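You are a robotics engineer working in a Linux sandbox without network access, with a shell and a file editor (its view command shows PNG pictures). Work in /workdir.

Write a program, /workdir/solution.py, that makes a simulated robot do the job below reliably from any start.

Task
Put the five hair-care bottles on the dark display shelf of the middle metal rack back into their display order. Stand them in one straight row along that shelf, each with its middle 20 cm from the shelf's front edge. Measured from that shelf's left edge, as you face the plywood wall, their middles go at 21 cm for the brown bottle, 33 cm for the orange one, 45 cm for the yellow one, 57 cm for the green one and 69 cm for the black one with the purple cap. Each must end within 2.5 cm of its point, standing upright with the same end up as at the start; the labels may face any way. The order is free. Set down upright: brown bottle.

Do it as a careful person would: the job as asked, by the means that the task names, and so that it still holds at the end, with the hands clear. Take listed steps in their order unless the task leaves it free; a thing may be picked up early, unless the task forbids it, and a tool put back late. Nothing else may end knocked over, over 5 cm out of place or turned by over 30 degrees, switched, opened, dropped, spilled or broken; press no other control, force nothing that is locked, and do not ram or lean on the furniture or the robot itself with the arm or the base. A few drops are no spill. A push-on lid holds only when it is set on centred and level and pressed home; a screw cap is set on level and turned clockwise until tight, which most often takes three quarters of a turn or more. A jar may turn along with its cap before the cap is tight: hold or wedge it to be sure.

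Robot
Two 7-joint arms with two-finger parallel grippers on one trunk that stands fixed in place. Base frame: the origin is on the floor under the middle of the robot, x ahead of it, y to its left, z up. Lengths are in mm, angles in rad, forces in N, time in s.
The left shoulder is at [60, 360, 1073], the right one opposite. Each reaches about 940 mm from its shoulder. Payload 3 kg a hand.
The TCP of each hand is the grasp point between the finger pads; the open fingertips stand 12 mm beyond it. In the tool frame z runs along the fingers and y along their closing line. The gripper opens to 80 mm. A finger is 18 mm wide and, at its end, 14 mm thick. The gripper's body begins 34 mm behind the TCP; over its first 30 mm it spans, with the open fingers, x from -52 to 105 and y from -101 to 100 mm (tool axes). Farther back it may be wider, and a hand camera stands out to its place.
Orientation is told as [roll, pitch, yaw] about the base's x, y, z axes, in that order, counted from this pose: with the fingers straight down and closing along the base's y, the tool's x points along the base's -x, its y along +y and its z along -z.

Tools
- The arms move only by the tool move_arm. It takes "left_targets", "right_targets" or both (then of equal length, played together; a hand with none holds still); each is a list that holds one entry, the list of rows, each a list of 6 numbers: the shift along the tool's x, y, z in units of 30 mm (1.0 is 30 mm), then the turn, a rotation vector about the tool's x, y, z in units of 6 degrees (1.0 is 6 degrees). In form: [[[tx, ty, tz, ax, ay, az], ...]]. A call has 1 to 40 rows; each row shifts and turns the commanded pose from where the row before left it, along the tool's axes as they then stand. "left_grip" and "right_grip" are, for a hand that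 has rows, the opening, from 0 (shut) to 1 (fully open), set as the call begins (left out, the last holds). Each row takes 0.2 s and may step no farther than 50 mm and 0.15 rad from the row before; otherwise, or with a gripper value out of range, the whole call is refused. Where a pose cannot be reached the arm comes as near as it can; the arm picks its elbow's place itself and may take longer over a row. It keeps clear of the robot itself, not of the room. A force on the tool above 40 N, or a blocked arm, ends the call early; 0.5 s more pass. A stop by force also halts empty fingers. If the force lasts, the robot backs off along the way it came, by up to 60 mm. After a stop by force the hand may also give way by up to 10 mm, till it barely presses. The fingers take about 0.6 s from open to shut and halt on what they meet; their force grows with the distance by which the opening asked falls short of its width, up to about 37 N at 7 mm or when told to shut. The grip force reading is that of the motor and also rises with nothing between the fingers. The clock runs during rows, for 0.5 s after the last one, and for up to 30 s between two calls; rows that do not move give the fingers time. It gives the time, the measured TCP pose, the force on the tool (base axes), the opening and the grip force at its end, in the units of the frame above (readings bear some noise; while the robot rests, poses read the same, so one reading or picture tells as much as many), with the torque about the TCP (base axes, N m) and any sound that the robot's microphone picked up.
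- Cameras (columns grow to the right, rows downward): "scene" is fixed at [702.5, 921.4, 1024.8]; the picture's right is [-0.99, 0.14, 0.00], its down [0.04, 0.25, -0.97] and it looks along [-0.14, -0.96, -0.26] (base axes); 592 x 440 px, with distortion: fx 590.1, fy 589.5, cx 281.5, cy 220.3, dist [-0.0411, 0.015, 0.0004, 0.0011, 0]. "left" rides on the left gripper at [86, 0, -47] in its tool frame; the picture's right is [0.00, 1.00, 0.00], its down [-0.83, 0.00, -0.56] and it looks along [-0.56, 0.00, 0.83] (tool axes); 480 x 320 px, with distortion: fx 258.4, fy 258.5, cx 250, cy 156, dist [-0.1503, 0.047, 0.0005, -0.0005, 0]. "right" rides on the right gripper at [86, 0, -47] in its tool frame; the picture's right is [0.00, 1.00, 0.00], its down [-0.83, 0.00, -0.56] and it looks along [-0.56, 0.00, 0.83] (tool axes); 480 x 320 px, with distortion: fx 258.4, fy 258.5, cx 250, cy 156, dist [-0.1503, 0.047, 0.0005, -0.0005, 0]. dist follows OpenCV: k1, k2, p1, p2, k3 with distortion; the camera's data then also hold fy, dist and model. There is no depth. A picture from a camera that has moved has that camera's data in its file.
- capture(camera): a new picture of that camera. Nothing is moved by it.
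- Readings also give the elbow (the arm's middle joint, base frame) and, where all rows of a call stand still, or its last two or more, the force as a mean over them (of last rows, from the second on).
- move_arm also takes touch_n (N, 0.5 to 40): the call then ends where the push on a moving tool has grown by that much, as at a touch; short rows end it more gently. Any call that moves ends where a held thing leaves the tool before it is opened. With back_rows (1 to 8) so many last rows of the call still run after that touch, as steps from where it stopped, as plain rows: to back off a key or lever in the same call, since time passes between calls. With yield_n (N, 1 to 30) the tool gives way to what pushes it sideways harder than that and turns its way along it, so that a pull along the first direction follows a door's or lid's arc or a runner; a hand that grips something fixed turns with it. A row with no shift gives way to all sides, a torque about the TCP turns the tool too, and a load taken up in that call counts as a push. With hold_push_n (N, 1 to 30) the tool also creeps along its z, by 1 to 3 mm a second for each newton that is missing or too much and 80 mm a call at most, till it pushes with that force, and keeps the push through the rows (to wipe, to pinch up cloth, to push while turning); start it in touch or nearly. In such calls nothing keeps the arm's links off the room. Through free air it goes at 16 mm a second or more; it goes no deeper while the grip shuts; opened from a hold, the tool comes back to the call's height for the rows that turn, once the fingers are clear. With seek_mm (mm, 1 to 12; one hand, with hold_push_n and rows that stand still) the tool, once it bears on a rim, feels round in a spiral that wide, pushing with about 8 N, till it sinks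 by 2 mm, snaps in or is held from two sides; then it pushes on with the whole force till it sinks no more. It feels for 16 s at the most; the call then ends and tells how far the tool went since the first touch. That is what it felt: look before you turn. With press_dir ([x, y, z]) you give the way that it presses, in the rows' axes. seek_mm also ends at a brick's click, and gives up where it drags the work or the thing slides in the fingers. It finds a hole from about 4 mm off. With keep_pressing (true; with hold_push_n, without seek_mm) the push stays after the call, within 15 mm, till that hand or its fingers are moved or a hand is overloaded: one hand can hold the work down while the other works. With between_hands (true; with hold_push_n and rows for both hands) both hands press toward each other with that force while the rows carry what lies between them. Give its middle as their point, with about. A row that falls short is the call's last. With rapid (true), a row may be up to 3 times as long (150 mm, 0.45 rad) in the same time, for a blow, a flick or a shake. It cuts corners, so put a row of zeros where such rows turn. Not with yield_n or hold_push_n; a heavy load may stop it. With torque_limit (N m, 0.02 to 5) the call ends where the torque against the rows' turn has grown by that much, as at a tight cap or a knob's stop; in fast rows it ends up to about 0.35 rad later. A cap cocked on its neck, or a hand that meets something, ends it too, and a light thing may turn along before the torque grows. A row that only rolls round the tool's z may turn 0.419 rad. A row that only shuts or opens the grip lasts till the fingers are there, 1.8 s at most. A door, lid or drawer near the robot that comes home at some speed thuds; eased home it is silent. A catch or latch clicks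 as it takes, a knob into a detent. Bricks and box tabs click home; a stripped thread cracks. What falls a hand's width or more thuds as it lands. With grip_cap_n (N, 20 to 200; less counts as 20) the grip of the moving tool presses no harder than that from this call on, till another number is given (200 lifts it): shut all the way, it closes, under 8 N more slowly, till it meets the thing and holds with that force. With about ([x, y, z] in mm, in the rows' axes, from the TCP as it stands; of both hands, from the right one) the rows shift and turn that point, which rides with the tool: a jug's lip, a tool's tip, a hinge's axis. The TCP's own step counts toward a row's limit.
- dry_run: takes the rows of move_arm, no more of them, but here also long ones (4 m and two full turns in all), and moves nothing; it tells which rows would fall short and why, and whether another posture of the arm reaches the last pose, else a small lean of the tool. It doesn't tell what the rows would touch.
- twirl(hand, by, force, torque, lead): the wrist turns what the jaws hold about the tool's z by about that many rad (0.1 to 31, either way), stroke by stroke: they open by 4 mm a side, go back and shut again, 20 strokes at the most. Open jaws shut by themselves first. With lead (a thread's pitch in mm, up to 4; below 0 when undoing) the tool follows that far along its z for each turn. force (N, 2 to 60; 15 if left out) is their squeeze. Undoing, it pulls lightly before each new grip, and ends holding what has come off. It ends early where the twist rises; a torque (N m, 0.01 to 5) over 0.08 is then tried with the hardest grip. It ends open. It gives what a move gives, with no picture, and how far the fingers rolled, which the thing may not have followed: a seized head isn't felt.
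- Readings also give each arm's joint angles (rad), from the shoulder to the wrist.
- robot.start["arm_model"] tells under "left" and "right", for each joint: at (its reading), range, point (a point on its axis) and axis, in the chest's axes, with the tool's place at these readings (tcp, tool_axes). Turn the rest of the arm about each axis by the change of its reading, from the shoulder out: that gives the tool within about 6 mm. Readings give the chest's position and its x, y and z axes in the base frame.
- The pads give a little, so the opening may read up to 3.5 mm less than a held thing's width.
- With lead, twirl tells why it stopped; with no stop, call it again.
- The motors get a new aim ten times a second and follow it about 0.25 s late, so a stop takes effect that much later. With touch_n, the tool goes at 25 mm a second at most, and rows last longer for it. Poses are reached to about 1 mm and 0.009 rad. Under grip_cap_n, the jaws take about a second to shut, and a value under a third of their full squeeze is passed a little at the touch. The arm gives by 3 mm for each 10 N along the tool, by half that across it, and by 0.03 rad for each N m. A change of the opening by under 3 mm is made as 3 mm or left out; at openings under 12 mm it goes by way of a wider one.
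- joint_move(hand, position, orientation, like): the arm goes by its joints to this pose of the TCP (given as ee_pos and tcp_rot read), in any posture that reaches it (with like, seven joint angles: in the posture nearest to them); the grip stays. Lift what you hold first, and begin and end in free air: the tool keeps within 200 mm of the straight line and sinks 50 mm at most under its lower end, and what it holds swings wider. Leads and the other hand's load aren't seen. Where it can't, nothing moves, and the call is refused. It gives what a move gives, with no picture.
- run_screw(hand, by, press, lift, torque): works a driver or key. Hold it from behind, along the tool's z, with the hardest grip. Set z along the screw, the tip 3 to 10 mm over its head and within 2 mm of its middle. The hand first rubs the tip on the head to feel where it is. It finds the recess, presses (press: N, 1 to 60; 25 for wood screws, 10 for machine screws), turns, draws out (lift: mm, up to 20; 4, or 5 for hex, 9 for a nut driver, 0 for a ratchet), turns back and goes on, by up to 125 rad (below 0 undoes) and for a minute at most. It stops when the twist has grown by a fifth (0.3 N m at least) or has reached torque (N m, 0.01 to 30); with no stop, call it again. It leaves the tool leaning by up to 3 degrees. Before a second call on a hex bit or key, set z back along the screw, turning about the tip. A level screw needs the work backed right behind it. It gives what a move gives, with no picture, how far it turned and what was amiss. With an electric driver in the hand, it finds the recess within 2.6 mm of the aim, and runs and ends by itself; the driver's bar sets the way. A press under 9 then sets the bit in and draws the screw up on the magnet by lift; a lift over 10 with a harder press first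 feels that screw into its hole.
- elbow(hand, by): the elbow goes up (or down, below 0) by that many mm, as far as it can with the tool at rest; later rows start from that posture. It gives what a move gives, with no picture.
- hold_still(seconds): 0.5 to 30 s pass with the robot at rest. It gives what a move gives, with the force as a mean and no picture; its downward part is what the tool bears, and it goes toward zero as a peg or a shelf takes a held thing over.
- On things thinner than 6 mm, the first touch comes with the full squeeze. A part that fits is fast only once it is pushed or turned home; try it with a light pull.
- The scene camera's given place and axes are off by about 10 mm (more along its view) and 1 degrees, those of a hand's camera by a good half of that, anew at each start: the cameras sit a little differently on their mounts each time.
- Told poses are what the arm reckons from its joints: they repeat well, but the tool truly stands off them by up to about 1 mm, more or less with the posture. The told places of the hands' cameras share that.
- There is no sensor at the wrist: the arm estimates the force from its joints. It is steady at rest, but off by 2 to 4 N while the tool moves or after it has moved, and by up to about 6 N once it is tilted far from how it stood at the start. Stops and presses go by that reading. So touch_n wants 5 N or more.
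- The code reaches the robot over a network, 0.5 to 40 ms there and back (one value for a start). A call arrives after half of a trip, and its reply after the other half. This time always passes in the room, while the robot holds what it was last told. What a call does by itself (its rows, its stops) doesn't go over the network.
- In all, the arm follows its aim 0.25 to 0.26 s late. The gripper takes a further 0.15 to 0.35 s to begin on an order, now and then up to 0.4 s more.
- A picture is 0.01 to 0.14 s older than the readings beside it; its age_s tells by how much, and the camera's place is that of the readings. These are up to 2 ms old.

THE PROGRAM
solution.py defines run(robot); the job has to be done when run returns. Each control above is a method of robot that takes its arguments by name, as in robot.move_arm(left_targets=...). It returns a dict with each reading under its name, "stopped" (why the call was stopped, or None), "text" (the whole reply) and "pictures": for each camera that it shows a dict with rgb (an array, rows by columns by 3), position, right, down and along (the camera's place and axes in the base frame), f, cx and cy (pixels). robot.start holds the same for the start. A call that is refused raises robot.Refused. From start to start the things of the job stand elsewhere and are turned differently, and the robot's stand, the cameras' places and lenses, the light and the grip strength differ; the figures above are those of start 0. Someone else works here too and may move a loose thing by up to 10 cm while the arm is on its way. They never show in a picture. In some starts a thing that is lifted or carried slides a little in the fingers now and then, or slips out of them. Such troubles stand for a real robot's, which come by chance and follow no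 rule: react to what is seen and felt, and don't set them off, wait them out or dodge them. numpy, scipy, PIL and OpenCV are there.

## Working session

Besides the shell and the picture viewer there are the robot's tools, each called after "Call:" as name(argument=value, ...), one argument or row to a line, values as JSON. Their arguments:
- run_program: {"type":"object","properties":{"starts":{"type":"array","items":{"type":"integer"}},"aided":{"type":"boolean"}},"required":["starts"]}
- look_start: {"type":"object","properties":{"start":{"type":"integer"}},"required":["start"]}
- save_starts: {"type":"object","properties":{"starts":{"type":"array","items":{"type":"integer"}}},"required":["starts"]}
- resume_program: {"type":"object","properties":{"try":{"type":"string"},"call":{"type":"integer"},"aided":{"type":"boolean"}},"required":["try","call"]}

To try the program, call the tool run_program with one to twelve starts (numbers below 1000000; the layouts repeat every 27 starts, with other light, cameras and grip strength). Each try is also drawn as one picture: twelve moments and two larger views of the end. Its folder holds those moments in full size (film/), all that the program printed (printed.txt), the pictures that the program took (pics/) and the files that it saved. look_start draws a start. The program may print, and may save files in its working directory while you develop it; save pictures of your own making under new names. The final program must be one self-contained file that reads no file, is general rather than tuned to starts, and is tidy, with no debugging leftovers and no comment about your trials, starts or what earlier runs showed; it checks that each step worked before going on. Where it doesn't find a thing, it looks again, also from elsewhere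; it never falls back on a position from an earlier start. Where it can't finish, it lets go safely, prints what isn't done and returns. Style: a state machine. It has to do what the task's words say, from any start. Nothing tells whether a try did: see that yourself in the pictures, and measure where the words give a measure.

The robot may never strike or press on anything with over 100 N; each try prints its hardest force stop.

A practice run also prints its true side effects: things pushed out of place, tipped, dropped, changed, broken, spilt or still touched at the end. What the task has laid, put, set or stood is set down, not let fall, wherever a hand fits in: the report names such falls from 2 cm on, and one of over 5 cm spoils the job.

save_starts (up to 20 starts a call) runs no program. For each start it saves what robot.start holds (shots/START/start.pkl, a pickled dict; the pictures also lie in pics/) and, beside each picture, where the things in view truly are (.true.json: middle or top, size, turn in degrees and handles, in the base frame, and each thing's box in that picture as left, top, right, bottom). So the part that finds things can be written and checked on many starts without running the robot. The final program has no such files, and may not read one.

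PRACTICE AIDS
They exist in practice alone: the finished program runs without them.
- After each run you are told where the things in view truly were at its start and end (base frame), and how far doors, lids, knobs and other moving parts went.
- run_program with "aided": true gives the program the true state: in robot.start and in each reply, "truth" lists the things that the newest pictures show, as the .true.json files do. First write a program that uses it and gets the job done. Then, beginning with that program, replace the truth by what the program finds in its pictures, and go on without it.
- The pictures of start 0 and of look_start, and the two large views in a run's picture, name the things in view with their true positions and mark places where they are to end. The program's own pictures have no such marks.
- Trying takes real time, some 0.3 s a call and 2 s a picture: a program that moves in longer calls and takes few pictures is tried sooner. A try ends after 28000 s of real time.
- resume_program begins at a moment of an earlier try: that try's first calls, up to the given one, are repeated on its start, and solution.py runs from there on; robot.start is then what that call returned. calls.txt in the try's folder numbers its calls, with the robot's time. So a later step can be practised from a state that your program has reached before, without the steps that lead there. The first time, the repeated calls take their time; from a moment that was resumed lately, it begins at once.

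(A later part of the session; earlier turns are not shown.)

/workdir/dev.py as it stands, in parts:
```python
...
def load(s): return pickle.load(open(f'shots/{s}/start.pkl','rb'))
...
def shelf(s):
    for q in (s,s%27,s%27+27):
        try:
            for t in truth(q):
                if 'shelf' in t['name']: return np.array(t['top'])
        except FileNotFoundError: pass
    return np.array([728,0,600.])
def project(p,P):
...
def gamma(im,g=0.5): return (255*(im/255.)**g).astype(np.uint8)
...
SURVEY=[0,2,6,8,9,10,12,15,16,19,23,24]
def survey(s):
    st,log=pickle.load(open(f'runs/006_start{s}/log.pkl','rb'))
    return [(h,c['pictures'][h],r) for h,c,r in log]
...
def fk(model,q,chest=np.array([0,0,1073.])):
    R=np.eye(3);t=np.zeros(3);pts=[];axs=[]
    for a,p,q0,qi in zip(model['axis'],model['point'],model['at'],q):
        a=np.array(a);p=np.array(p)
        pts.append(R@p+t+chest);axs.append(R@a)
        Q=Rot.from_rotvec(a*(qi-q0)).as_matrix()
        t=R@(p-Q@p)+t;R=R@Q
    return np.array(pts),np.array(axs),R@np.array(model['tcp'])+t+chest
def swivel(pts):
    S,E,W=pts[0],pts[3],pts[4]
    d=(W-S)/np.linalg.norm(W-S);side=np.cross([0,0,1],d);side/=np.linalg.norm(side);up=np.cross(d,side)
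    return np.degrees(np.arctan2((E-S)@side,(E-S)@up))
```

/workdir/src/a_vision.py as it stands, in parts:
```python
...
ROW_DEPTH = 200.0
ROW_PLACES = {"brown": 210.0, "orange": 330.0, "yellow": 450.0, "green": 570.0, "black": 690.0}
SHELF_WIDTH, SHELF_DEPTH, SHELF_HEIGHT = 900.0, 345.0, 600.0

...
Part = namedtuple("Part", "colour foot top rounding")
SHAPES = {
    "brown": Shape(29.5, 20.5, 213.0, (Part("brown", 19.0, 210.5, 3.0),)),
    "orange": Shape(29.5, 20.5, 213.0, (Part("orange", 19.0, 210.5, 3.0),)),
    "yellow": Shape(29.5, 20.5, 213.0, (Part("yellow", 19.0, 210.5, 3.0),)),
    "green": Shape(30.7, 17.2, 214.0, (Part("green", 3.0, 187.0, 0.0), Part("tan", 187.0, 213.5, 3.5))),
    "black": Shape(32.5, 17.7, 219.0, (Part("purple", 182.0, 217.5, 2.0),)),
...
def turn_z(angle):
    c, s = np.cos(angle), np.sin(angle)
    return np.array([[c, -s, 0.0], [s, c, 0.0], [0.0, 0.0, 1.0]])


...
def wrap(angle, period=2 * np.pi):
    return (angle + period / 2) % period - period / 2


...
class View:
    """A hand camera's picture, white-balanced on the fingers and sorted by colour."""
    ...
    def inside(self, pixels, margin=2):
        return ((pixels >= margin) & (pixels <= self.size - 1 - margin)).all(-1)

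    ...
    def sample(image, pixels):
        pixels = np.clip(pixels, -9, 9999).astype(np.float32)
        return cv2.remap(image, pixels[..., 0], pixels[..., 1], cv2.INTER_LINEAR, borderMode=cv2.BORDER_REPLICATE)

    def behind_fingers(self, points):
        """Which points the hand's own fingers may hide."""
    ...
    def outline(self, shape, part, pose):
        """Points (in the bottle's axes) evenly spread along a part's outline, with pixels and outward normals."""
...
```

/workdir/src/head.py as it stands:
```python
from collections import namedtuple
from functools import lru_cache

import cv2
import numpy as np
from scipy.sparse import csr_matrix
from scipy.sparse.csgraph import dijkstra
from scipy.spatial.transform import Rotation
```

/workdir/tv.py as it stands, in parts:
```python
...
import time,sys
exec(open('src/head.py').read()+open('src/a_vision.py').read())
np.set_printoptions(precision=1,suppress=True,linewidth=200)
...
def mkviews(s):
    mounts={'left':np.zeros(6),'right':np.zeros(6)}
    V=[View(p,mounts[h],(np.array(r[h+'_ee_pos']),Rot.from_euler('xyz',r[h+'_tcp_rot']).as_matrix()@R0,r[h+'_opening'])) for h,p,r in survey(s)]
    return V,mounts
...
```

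View /workdir/pics/t.png

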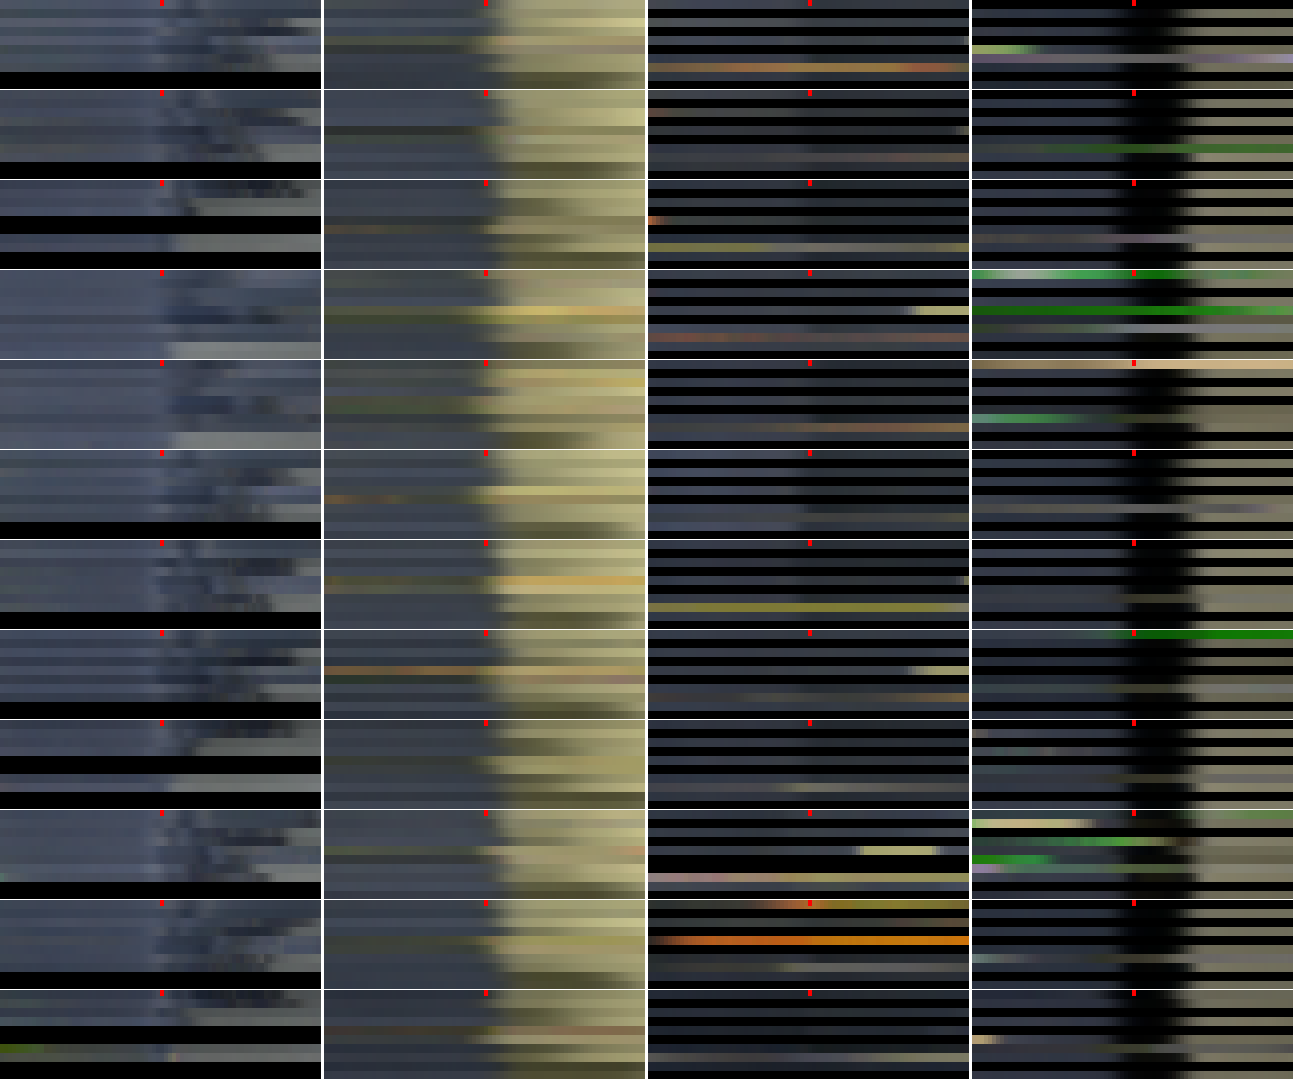

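```bash
cd /workdir && cat > wall.py <<'E'
from tv import *
cal=pickle.load(open('calib.pkl','rb'))
for s in (0,6,10,16,24):
    V,mounts=mkviews(s)
    for h in mounts: mounts[h][:]=cal[s][0][h]
    sh=shelf(s);sc=[];xs=np.arange(330,460,3)
    Z,Y=np.meshgrid(np.arange(600,800,1.5),np.arange(-400,400,3.),indexing='ij')
    for x in xs:
        P=np.stack([np.full_like(Y,sh[0]-178+x),Y+sh[1],Z],-1);G=[]
        for v in V:
            uv=v.project(P);g=np.log(v.sample(v.image,uv)[...,1]+.01);m=(v.sample(cv2.erode(v.masks['wood'],np.ones((11,11),np.uint8)),uv)>0)&v.inside(uv)
            g=cv2.GaussianBlur(g,(0,0),1)-cv2.GaussianBlur(g,(0,0),4);m=cv2.erode(m.astype(np.uint8),np.ones((9,9),np.uint8))>0
            G.append((g,m))
        num=den=0
        for i in range(len(V)):
            for j in range(i):
                m=G[i][1]&G[j][1];a,b=G[i][0][m],G[j][0][m]
                num+=(a*b).sum();den+=np.sqrt((a*a).sum()*(b*b).sum())
        sc.append(num/den)
    print(s,xs[np.argmax(sc)],round(float(max(sc)),2))
E
python3 wall.py
python3 - <<'E'
from dev import *
a=load(19)['pictures']['scene']['rgb'];b=load(10)['pictures']['scene']['rgb'];c=load(11)['pictures']['scene']['rgb'];d=load(4)['pictures']['scene']['rgb']
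f=lambda im,x0,y0,w,h,k:cv2.resize(gamma(im[y0:y0+h,x0:x0+w],0.7),None,fx=k,fy=k,interpolation=cv2.INTER_CUBIC)
cv2.imwrite('pics/t.png',np.hstack([f(c,180,0,170,240,3),f(b,50,0,260,240,3),f(d,100,0,200,240,3)])[...,::-1])
E
```

```text
0 444 0.59
6 444 0.66
10 441 0.65
16 444 0.63
24 444 0.55
```

View /workdir/pics/t.png

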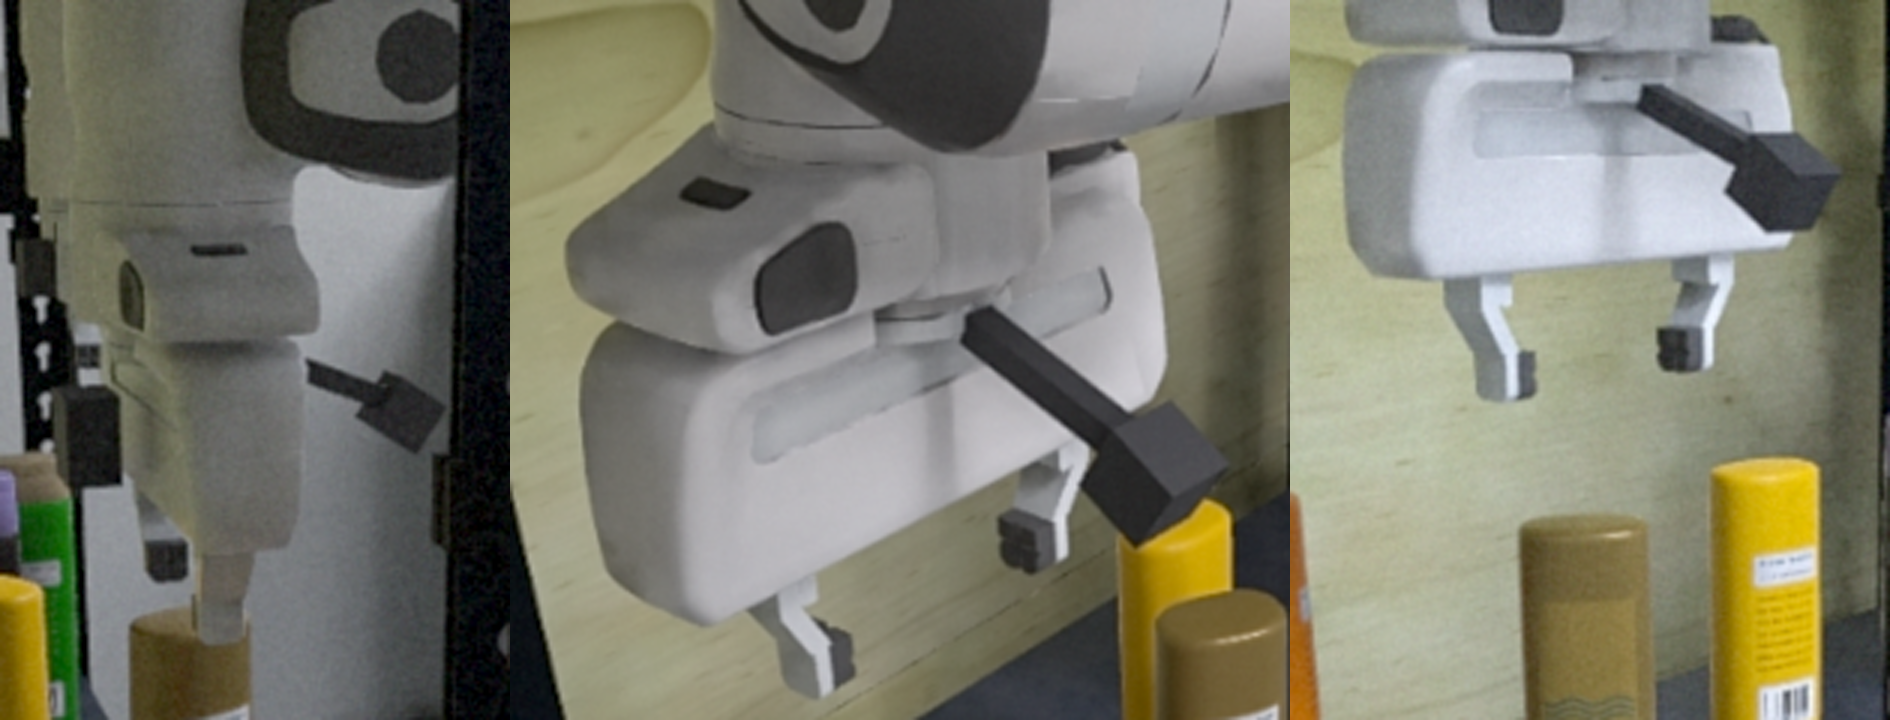

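```bash
cd /workdir && python3 - <<'E'
s=open('src/a_vision.py').read()
s=s.replace("900.0, 345.0, 600.0","900.0, 348.0, 600.0")
s+='''

class Shelf:
    """The display shelf. Its axes start at the middle of the front edge: x into the rack, y to the left, z up."""

    def __init__(self, origin, heading):
        self.origin, self.axes = np.array(origin, float), turn_z(heading)

    def local(self, points):
        return (points - self.origin) @ self.axes

    def world(self, points):
        return np.asarray(points, float) @ self.axes.T + self.origin

    def goal(self, name):
        return self.world([ROW_DEPTH, SHELF_WIDTH / 2 - ROW_PLACES[name], 0.0])[:2]

    def area(self):
        corners = self.world([[x, y, 0] for x in (0, SHELF_DEPTH) for y in (-SHELF_WIDTH / 2, SHELF_WIDTH / 2)])
        return corners[:, 0].min(), corners[:, 0].max(), corners[:, 1].min(), corners[:, 1].max()


def find_shelf(views, poses, height):
    """Lays the views' brightness steps on the shelf's plane and finds the board's outline among them."""
    cell = 2.0
    xs, ys = np.arange(400, 1120, cell), np.arange(-660, 660, cell)
    plane = np.stack(np.broadcast_arrays(xs[:, None], ys[None], height), -1)
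    total, count = np.zeros((2, len(xs), len(ys))), np.zeros((len(xs), len(ys)))
    for view in views:
        covered = np.zeros(view.image.shape[:2], np.uint8)
        for name, pose in poses.items():
            shape = SHAPES[name]
            pixels = view.outline(shape, Part(None, 0.0, shape.height, 0.0), pose)[1]
            if len(pixels):
                cv2.fillPoly(covered, [np.clip(pixels, -2000, 2000).astype(np.int32)], 1)
        pixels = view.project(plane)
        free = view.inside(pixels, 4) & ~view.behind_fingers(plane)
        free &= view.sample(cv2.dilate(covered, np.ones((11, 11), np.uint8)), pixels) == 0
        light = cv2.GaussianBlur(np.log(view.sample(view.image, pixels).mean(2) + 0.03), (0, 0), 1.0)
        total += np.array(np.gradient(light)) * free
        count += free
    deeper, leftward = total / np.maximum(count, 2)

    def profile(steps, shelf, across, along, axis):
        points = np.zeros((len(across), len(along), 3))
        points[..., axis], points[..., 1 - axis] = across[:, None], along[None]
        cells = (shelf.world(points)[..., :2] - [xs[0], ys[0]]) / cell
        return View.sample(steps.astype(np.float32), cells[..., ::-1]).mean(1)

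    depths, headings = np.arange(740.0, 1100.0), np.radians(np.arange(-8, 8.1, 0.2))
    to_wall = np.array([profile(deeper, Shelf([0, 0, 0], heading), depths, np.arange(-300.0, 300.0, 4), 0)
                        for heading in headings])
    i, j = np.unravel_index(np.argmax(to_wall), to_wall.shape)
    shelf = Shelf(turn_z(headings[i]) @ [depths[j] - SHELF_DEPTH, 0, height], headings[i])

    middles, side = np.arange(-180.0, 180.0), np.arange(60.0, SHELF_DEPTH - 50, 2)
    left_edge, right_edge, next_board = (profile(leftward, shelf, middles + y, side, 1) for y in (447.5, -447.5, -464))
    score = right_edge - next_board - 2 * left_edge
    k = np.argmax(score)
    if to_wall[i, j] < 0.04 or score[k] < 0.12:
        return None
    shelf = Shelf(shelf.world([0, middles[k], 0]), headings[i])
    shelf.dbg = to_wall[i, j], score[k], left_edge[k], np.degrees(headings[i])
    return shelf
'''
open('src/a_vision.py','w').write(s)
E
cat > src/b_plan.py <<'E'


# -------------------------------------------------------------------- planning
#
# A hand's config is [x, y, z, yaw, pitch]: its fingers always close along a level line.
# "Room" is the least clearance of a config in mm; reach and joint limits are scaled to match.

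SIDES = {"left": 1.0, "right": -1.0}
TOOL_DOWN = np.diag([-1.0, 1.0, -1.0])
FULL_OPENING = 80.0
LEAST_ROOM, AMPLE_ROOM = 4.0, 28.0
LIFT = 16.0
HOVER = 290.0
PITCHES = np.radians([0, -10, 10, -20, 20, -28, 28])

# Boxes in the shelf's axes: four posts, the racks on both sides, the shelf overhead, the wall.
RACK = np.array([
    [[-6, 406, -600], [42, 900, 1400]], [[-6, -900, -600], [42, -406, 1400]],
    [[306, 406, -600], [356, 900, 1400]], [[306, -900, -600], [356, -406, 1400]],
    [[0, -900, 340], [350, -455, 420]], [[-6, -900, 790], [450, 900, 900]], [[438, -900, -600], [900, 900, 1400]],
], float)

# Balls [x, y, z, radius] in the tool's axes: the gripper's body and wrist, and its camera.
HAND_BALLS = np.array(
    [[-10, y, z, 32] for y in (-72, -36, 0, 36, 72) for z in (-62, -92)]
    + [[0, y, -122, 36] for y in (-58, 58)] + [[0, 0, z, 50] for z in (-125, -165, -207, -245)]
    + [[88, 0, -52, 22], [55, 0, -78, 14]], float)
PALM_POINTS = np.array(
    [[x, y, -34, 0] for x in (-24, 24) for y in np.linspace(-100, 100, 9)]
    + [[x, y, z, 0] for x, z in ((72, -44), (92, -32), (106, -48)) for y in (-16, 16)], float)

Grip = namedtuple("Grip", "hand name config opening width cost")
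Plan = namedtuple("Plan", "grip path cost final")


def tool_axes(configs):
    configs = np.asarray(configs, float)
    angles = np.stack([configs[..., 4], configs[..., 3]], -1).reshape(-1, 2)
    return (Rotation.from_euler("yz", angles).as_matrix() @ TOOL_DOWN).reshape(configs.shape[:-1] + (3, 3))


def unit(vectors):
    return vectors / (np.linalg.norm(vectors, axis=-1, keepdims=True) + 1e-9)


def dot(a, b):
    return (a * b).sum(-1, keepdims=True)


def finger_balls(opening):
    return np.array([[x, side * (opening / 2 + y), z, r] for side in (-1, 1) for x in (-3, 3)
                     for y, z, r in ((7, 5, 7.5), (9, -7, 7.5), (15, -18, 8), (19, -28, 8))], float)


class Arm:
    """One arm's shape with its elbow up, for keeping it off the rack and within its reach."""

    UPPER, FORE, WRIST_BACK, WRIST_UP = 326.6, 392.8, 88.0, 207.0

    def __init__(self, hand, start):
        self.side = SIDES[hand]
        self.model = start["arm_model"][hand]
        self.shoulder = np.array(start["chest position"]) + self.model["point"][0]
        self.swivel = 0.0

    def posture(self, configs):
        """The elbow, the wrist, the forearm's direction and the way from the wrist to the last joint's axis."""
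        down = tool_axes(configs)[..., 2]
        last_joint = configs[:, :3] - self.WRIST_UP * down
        forearm = unit(last_joint - self.shoulder)
        for _ in range(4):
            onward = unit(forearm - dot(forearm, down) * down)
            wrist = last_joint - self.WRIST_BACK * onward
            line = unit(wrist - self.shoulder)
            span = np.minimum(dot(wrist - self.shoulder, line), self.UPPER + self.FORE - 1)
            level = unit(np.cross([0, 0, 1.0], line))
            out = np.cos(self.swivel) * np.cross(line, level) + np.sin(self.swivel) * level
            along = (span ** 2 + self.UPPER ** 2 - self.FORE ** 2) / (2 * span)
            elbow = self.shoulder + along * line + np.sqrt(np.maximum(self.UPPER ** 2 - along ** 2, 0)) * out
            bone = unit(wrist - elbow)
            forearm = 0.978 * bone - 0.21 * unit(out - dot(out, bone) * bone)
        return elbow, wrist, forearm, onward

    def room(self, configs, shelf):
        """Clearance of the arm and hand from the rack, the end of their reach and the wrist's limits."""
        axes = tool_axes(configs)
        elbow, wrist, forearm, onward = self.posture(configs)
        inward = self.side * np.cross(axes[..., 2], onward)
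        links = [(elbow, 85), (wrist, 57), (wrist + 44 * onward, 52), (wrist + 75 * inward, 55)]
        links += [(wrist - back * forearm + aside * inward, radius)
                  for back, aside, radius in ((70, 85, 45), (130, 70, 45), (190, 30, 55), (250, 0, 62), (320, 0, 62))]
        hand = configs[:, None, :3] + HAND_BALLS[:, :3] @ axes.transpose(0, 2, 1)
        balls = shelf.local(np.concatenate([np.stack([centre for centre, _ in links], 1), hand], 1)).astype(np.float32)
        radii = np.r_[[radius for _, radius in links], HAND_BALLS[:, 3]]
        gaps = np.full(balls.shape[:2], np.inf, np.float32)
        for low, high in RACK.astype(np.float32):
            outside = np.maximum(np.maximum(low - balls, balls - high), 0)
            gaps = np.minimum(gaps, np.einsum("ijk,ijk->ij", outside, outside))

        line = wrist - self.shoulder
        rough = configs[:, 3] - np.arctan2(line[:, 1], line[:, 0])
        exact = np.arctan2(-dot(onward, axes[..., 1]), -dot(onward, axes[..., 0]))[:, 0]
        roll = self.side * (rough + wrap(exact - rough))
        bend = np.arccos(np.clip(dot(forearm, axes[..., 2])[:, 0], -1, 1))
        low, high = self.model["range"][6]
        return np.min([(np.sqrt(gaps) - radii).min(1) - 3, 1.5 * (712 - np.linalg.norm(line, axis=1)),
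                       100 * (roll - low - 0.05), 100 * (high - roll - 0.05), 150 * (bend - 0.25),
                       dot(onward, line)[:, 0] - 100], 0)
E
cat > tshelf.py <<'E'
from tv import *
exec(open('src/b_plan.py').read())
np.set_printoptions(precision=2)
cal=pickle.load(open('calib.pkl','rb'))
for s in SURVEY:
    V,mounts=mkviews(s)
    for h in mounts: mounts[h][:]=cal[s][0][h]
    t=time.time();S=find_shelf(V,cal[s][2],cal[s][1])
    print(s,S and S.origin-(shelf(s)-[178,0,0]),S and np.array(S.dbg),round(time.time()-t,1))
# arm model against readings
for s in (0,2,8,24):
    st=load(s)
    for h,p,r in survey(s)[::3]:
        A=Arm(h,st);pts,axs,tcp=fk(st['arm_model'][h],r[h+'_joint angles']);A.swivel=np.radians(swivel(pts))
        c=np.array([[*r[h+'_ee_pos'],r[h+'_tcp_rot'][2],r[h+'_tcp_rot'][1]]])
        e,w,f,o=A.posture(c);print(s,h,e[0]-pts[3],w[0]-pts[4],abs(f[0]@axs[4]).round(4),end=' | ')
    print()
ims=[]
for s in (1,10,5,2):
    st=load(s);p=st['pictures']['scene'];k=1.6;im=cv2.resize(gamma(p['rgb'],0.7),None,fx=k,fy=k)
    for h in SIDES:
        A=Arm(h,st);c=np.array([[*st[h+'_ee_pos'],0,0]]);axes=tool_axes(c)
        elbow,wrist,forearm,onward=A.posture(c);inward=A.side*np.cross(axes[...,2],onward)
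        links=[(elbow,85),(wrist,57),(wrist+44*onward,52),(wrist+75*inward,55)]+[(wrist-b*forearm+a*inward,r) for b,a,r in ((70,85,45),(130,70,45),(190,30,55),(250,0,62),(320,0,62))]
        B=[(q[0],r) for q,r in links]+[(c[0,:3]+axes[0]@b[:3],b[3]) for b in np.vstack([HAND_BALLS,finger_balls(80)])]
        for q,r in B:
            uv=project(p,q);d=(q-p['position'])@p['along']
            if uv[0]>-1e3: cv2.circle(im,tuple((uv*k).astype(int)),int(r*p['f']*k/d),(255,0,0) if h=='left' else (0,255,0),1)
    ims.append(im)
cv2.imwrite('pics/t.png',np.vstack([np.hstack(ims[:2]),np.hstack(ims[2:])])[...,::-1])
E
python3 tshelf.py
```

```text
0 [ 0.    2.   -0.22] [ 0.1   0.69 -0.04  0.  ] 0.6
2 [ 0.    1.   -0.26] [ 0.11  0.83 -0.04  0.  ] 0.6
6 [ 0.   1.  -0.6] [ 0.09  0.89 -0.06  0.  ] 0.6
8 [-1.    0.    1.01] [0.09 0.61 0.01 0.  ] 0.5
9 [-1.   0.  -0.9] [ 0.08  0.68 -0.03  0.  ] 0.6
10 [0.   1.   1.44] [ 0.1   0.76 -0.08  0.  ] 0.5
12 [ 1.    0.08 -0.31] [ 0.13  0.9  -0.05 -0.2 ] 0.6
15 [ 0.37  1.16 -0.57] [ 0.11  0.63  0.01 -0.4 ] 0.6
16 [ 1.01 -1.25 -0.62] [ 0.08  0.84 -0.04  0.2 ] 0.6
19 [0.   0.   0.73] [0.11 0.63 0.03 0.  ] 0.6
23 [ 0.    1.   -0.23] [ 0.11  0.78 -0.02  0.  ] 0.6
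24 [0.38 3.5  0.55] [ 0.08  0.62  0.02 -0.4 ] 0.6
0 left [-0.03 -0.08 -0.04] [ 0.05 -0.07  0.15] 1.0003 | 0 right [ 0.1  -0.03 -0.17] [ 0.13  0.12 -0.13] 1.0003 | 0 left [ 0.43 -0.2  -0.21] [ 0.62 -0.06  0.09] 1.0003 | 0 right [-0.24 -0.17  0.13] [-0.17 -0.35  0.05] 1.0003 | 
2 left [ 0.21 -0.14 -0.1 ] [0.44 0.11 0.16] 1.0003 | 2 right [ 0.21 -0.07 -0.1 ] [0.21 0.45 0.18] 1.0003 | 2 left [-0.01 -0.26 -0.04] [-0.03 -0.73  0.28] 1.0003 | 2 right [-0.1   0.09  0.14] [-0.12  0.7   0.87] 1.0003 | 
8 left [ 0.07 -0.12 -0.01] [ 0.06 -0.38 -0.04] 1.0003 | 8 right [-0.16  0.06  0.02] [-0.15  0.43  0.36] 1.0003 | 8 left [-0.17 -0.02  0.06] [-0.21 -0.17 -0.15] 1.0003 | 8 right [-0.   -0.   -0.09] [-0.03 -0.22 -0.42] 1.0003 | 
24 left [ 0.11 -0.19  0.05] [-0.25 -0.76 -0.31] 1.0003 | 24 right [-0.28 -0.08  0.2 ] [-0.79 -0.2  -1.12] 1.0003 | 24 left [ 0.58 -0.   -0.12] [0.94 0.67 0.01] 1.0003 | 24 right [-0.06  0.26  0.11] [-0.06  0.7   0.88] 1.0003 | 
```

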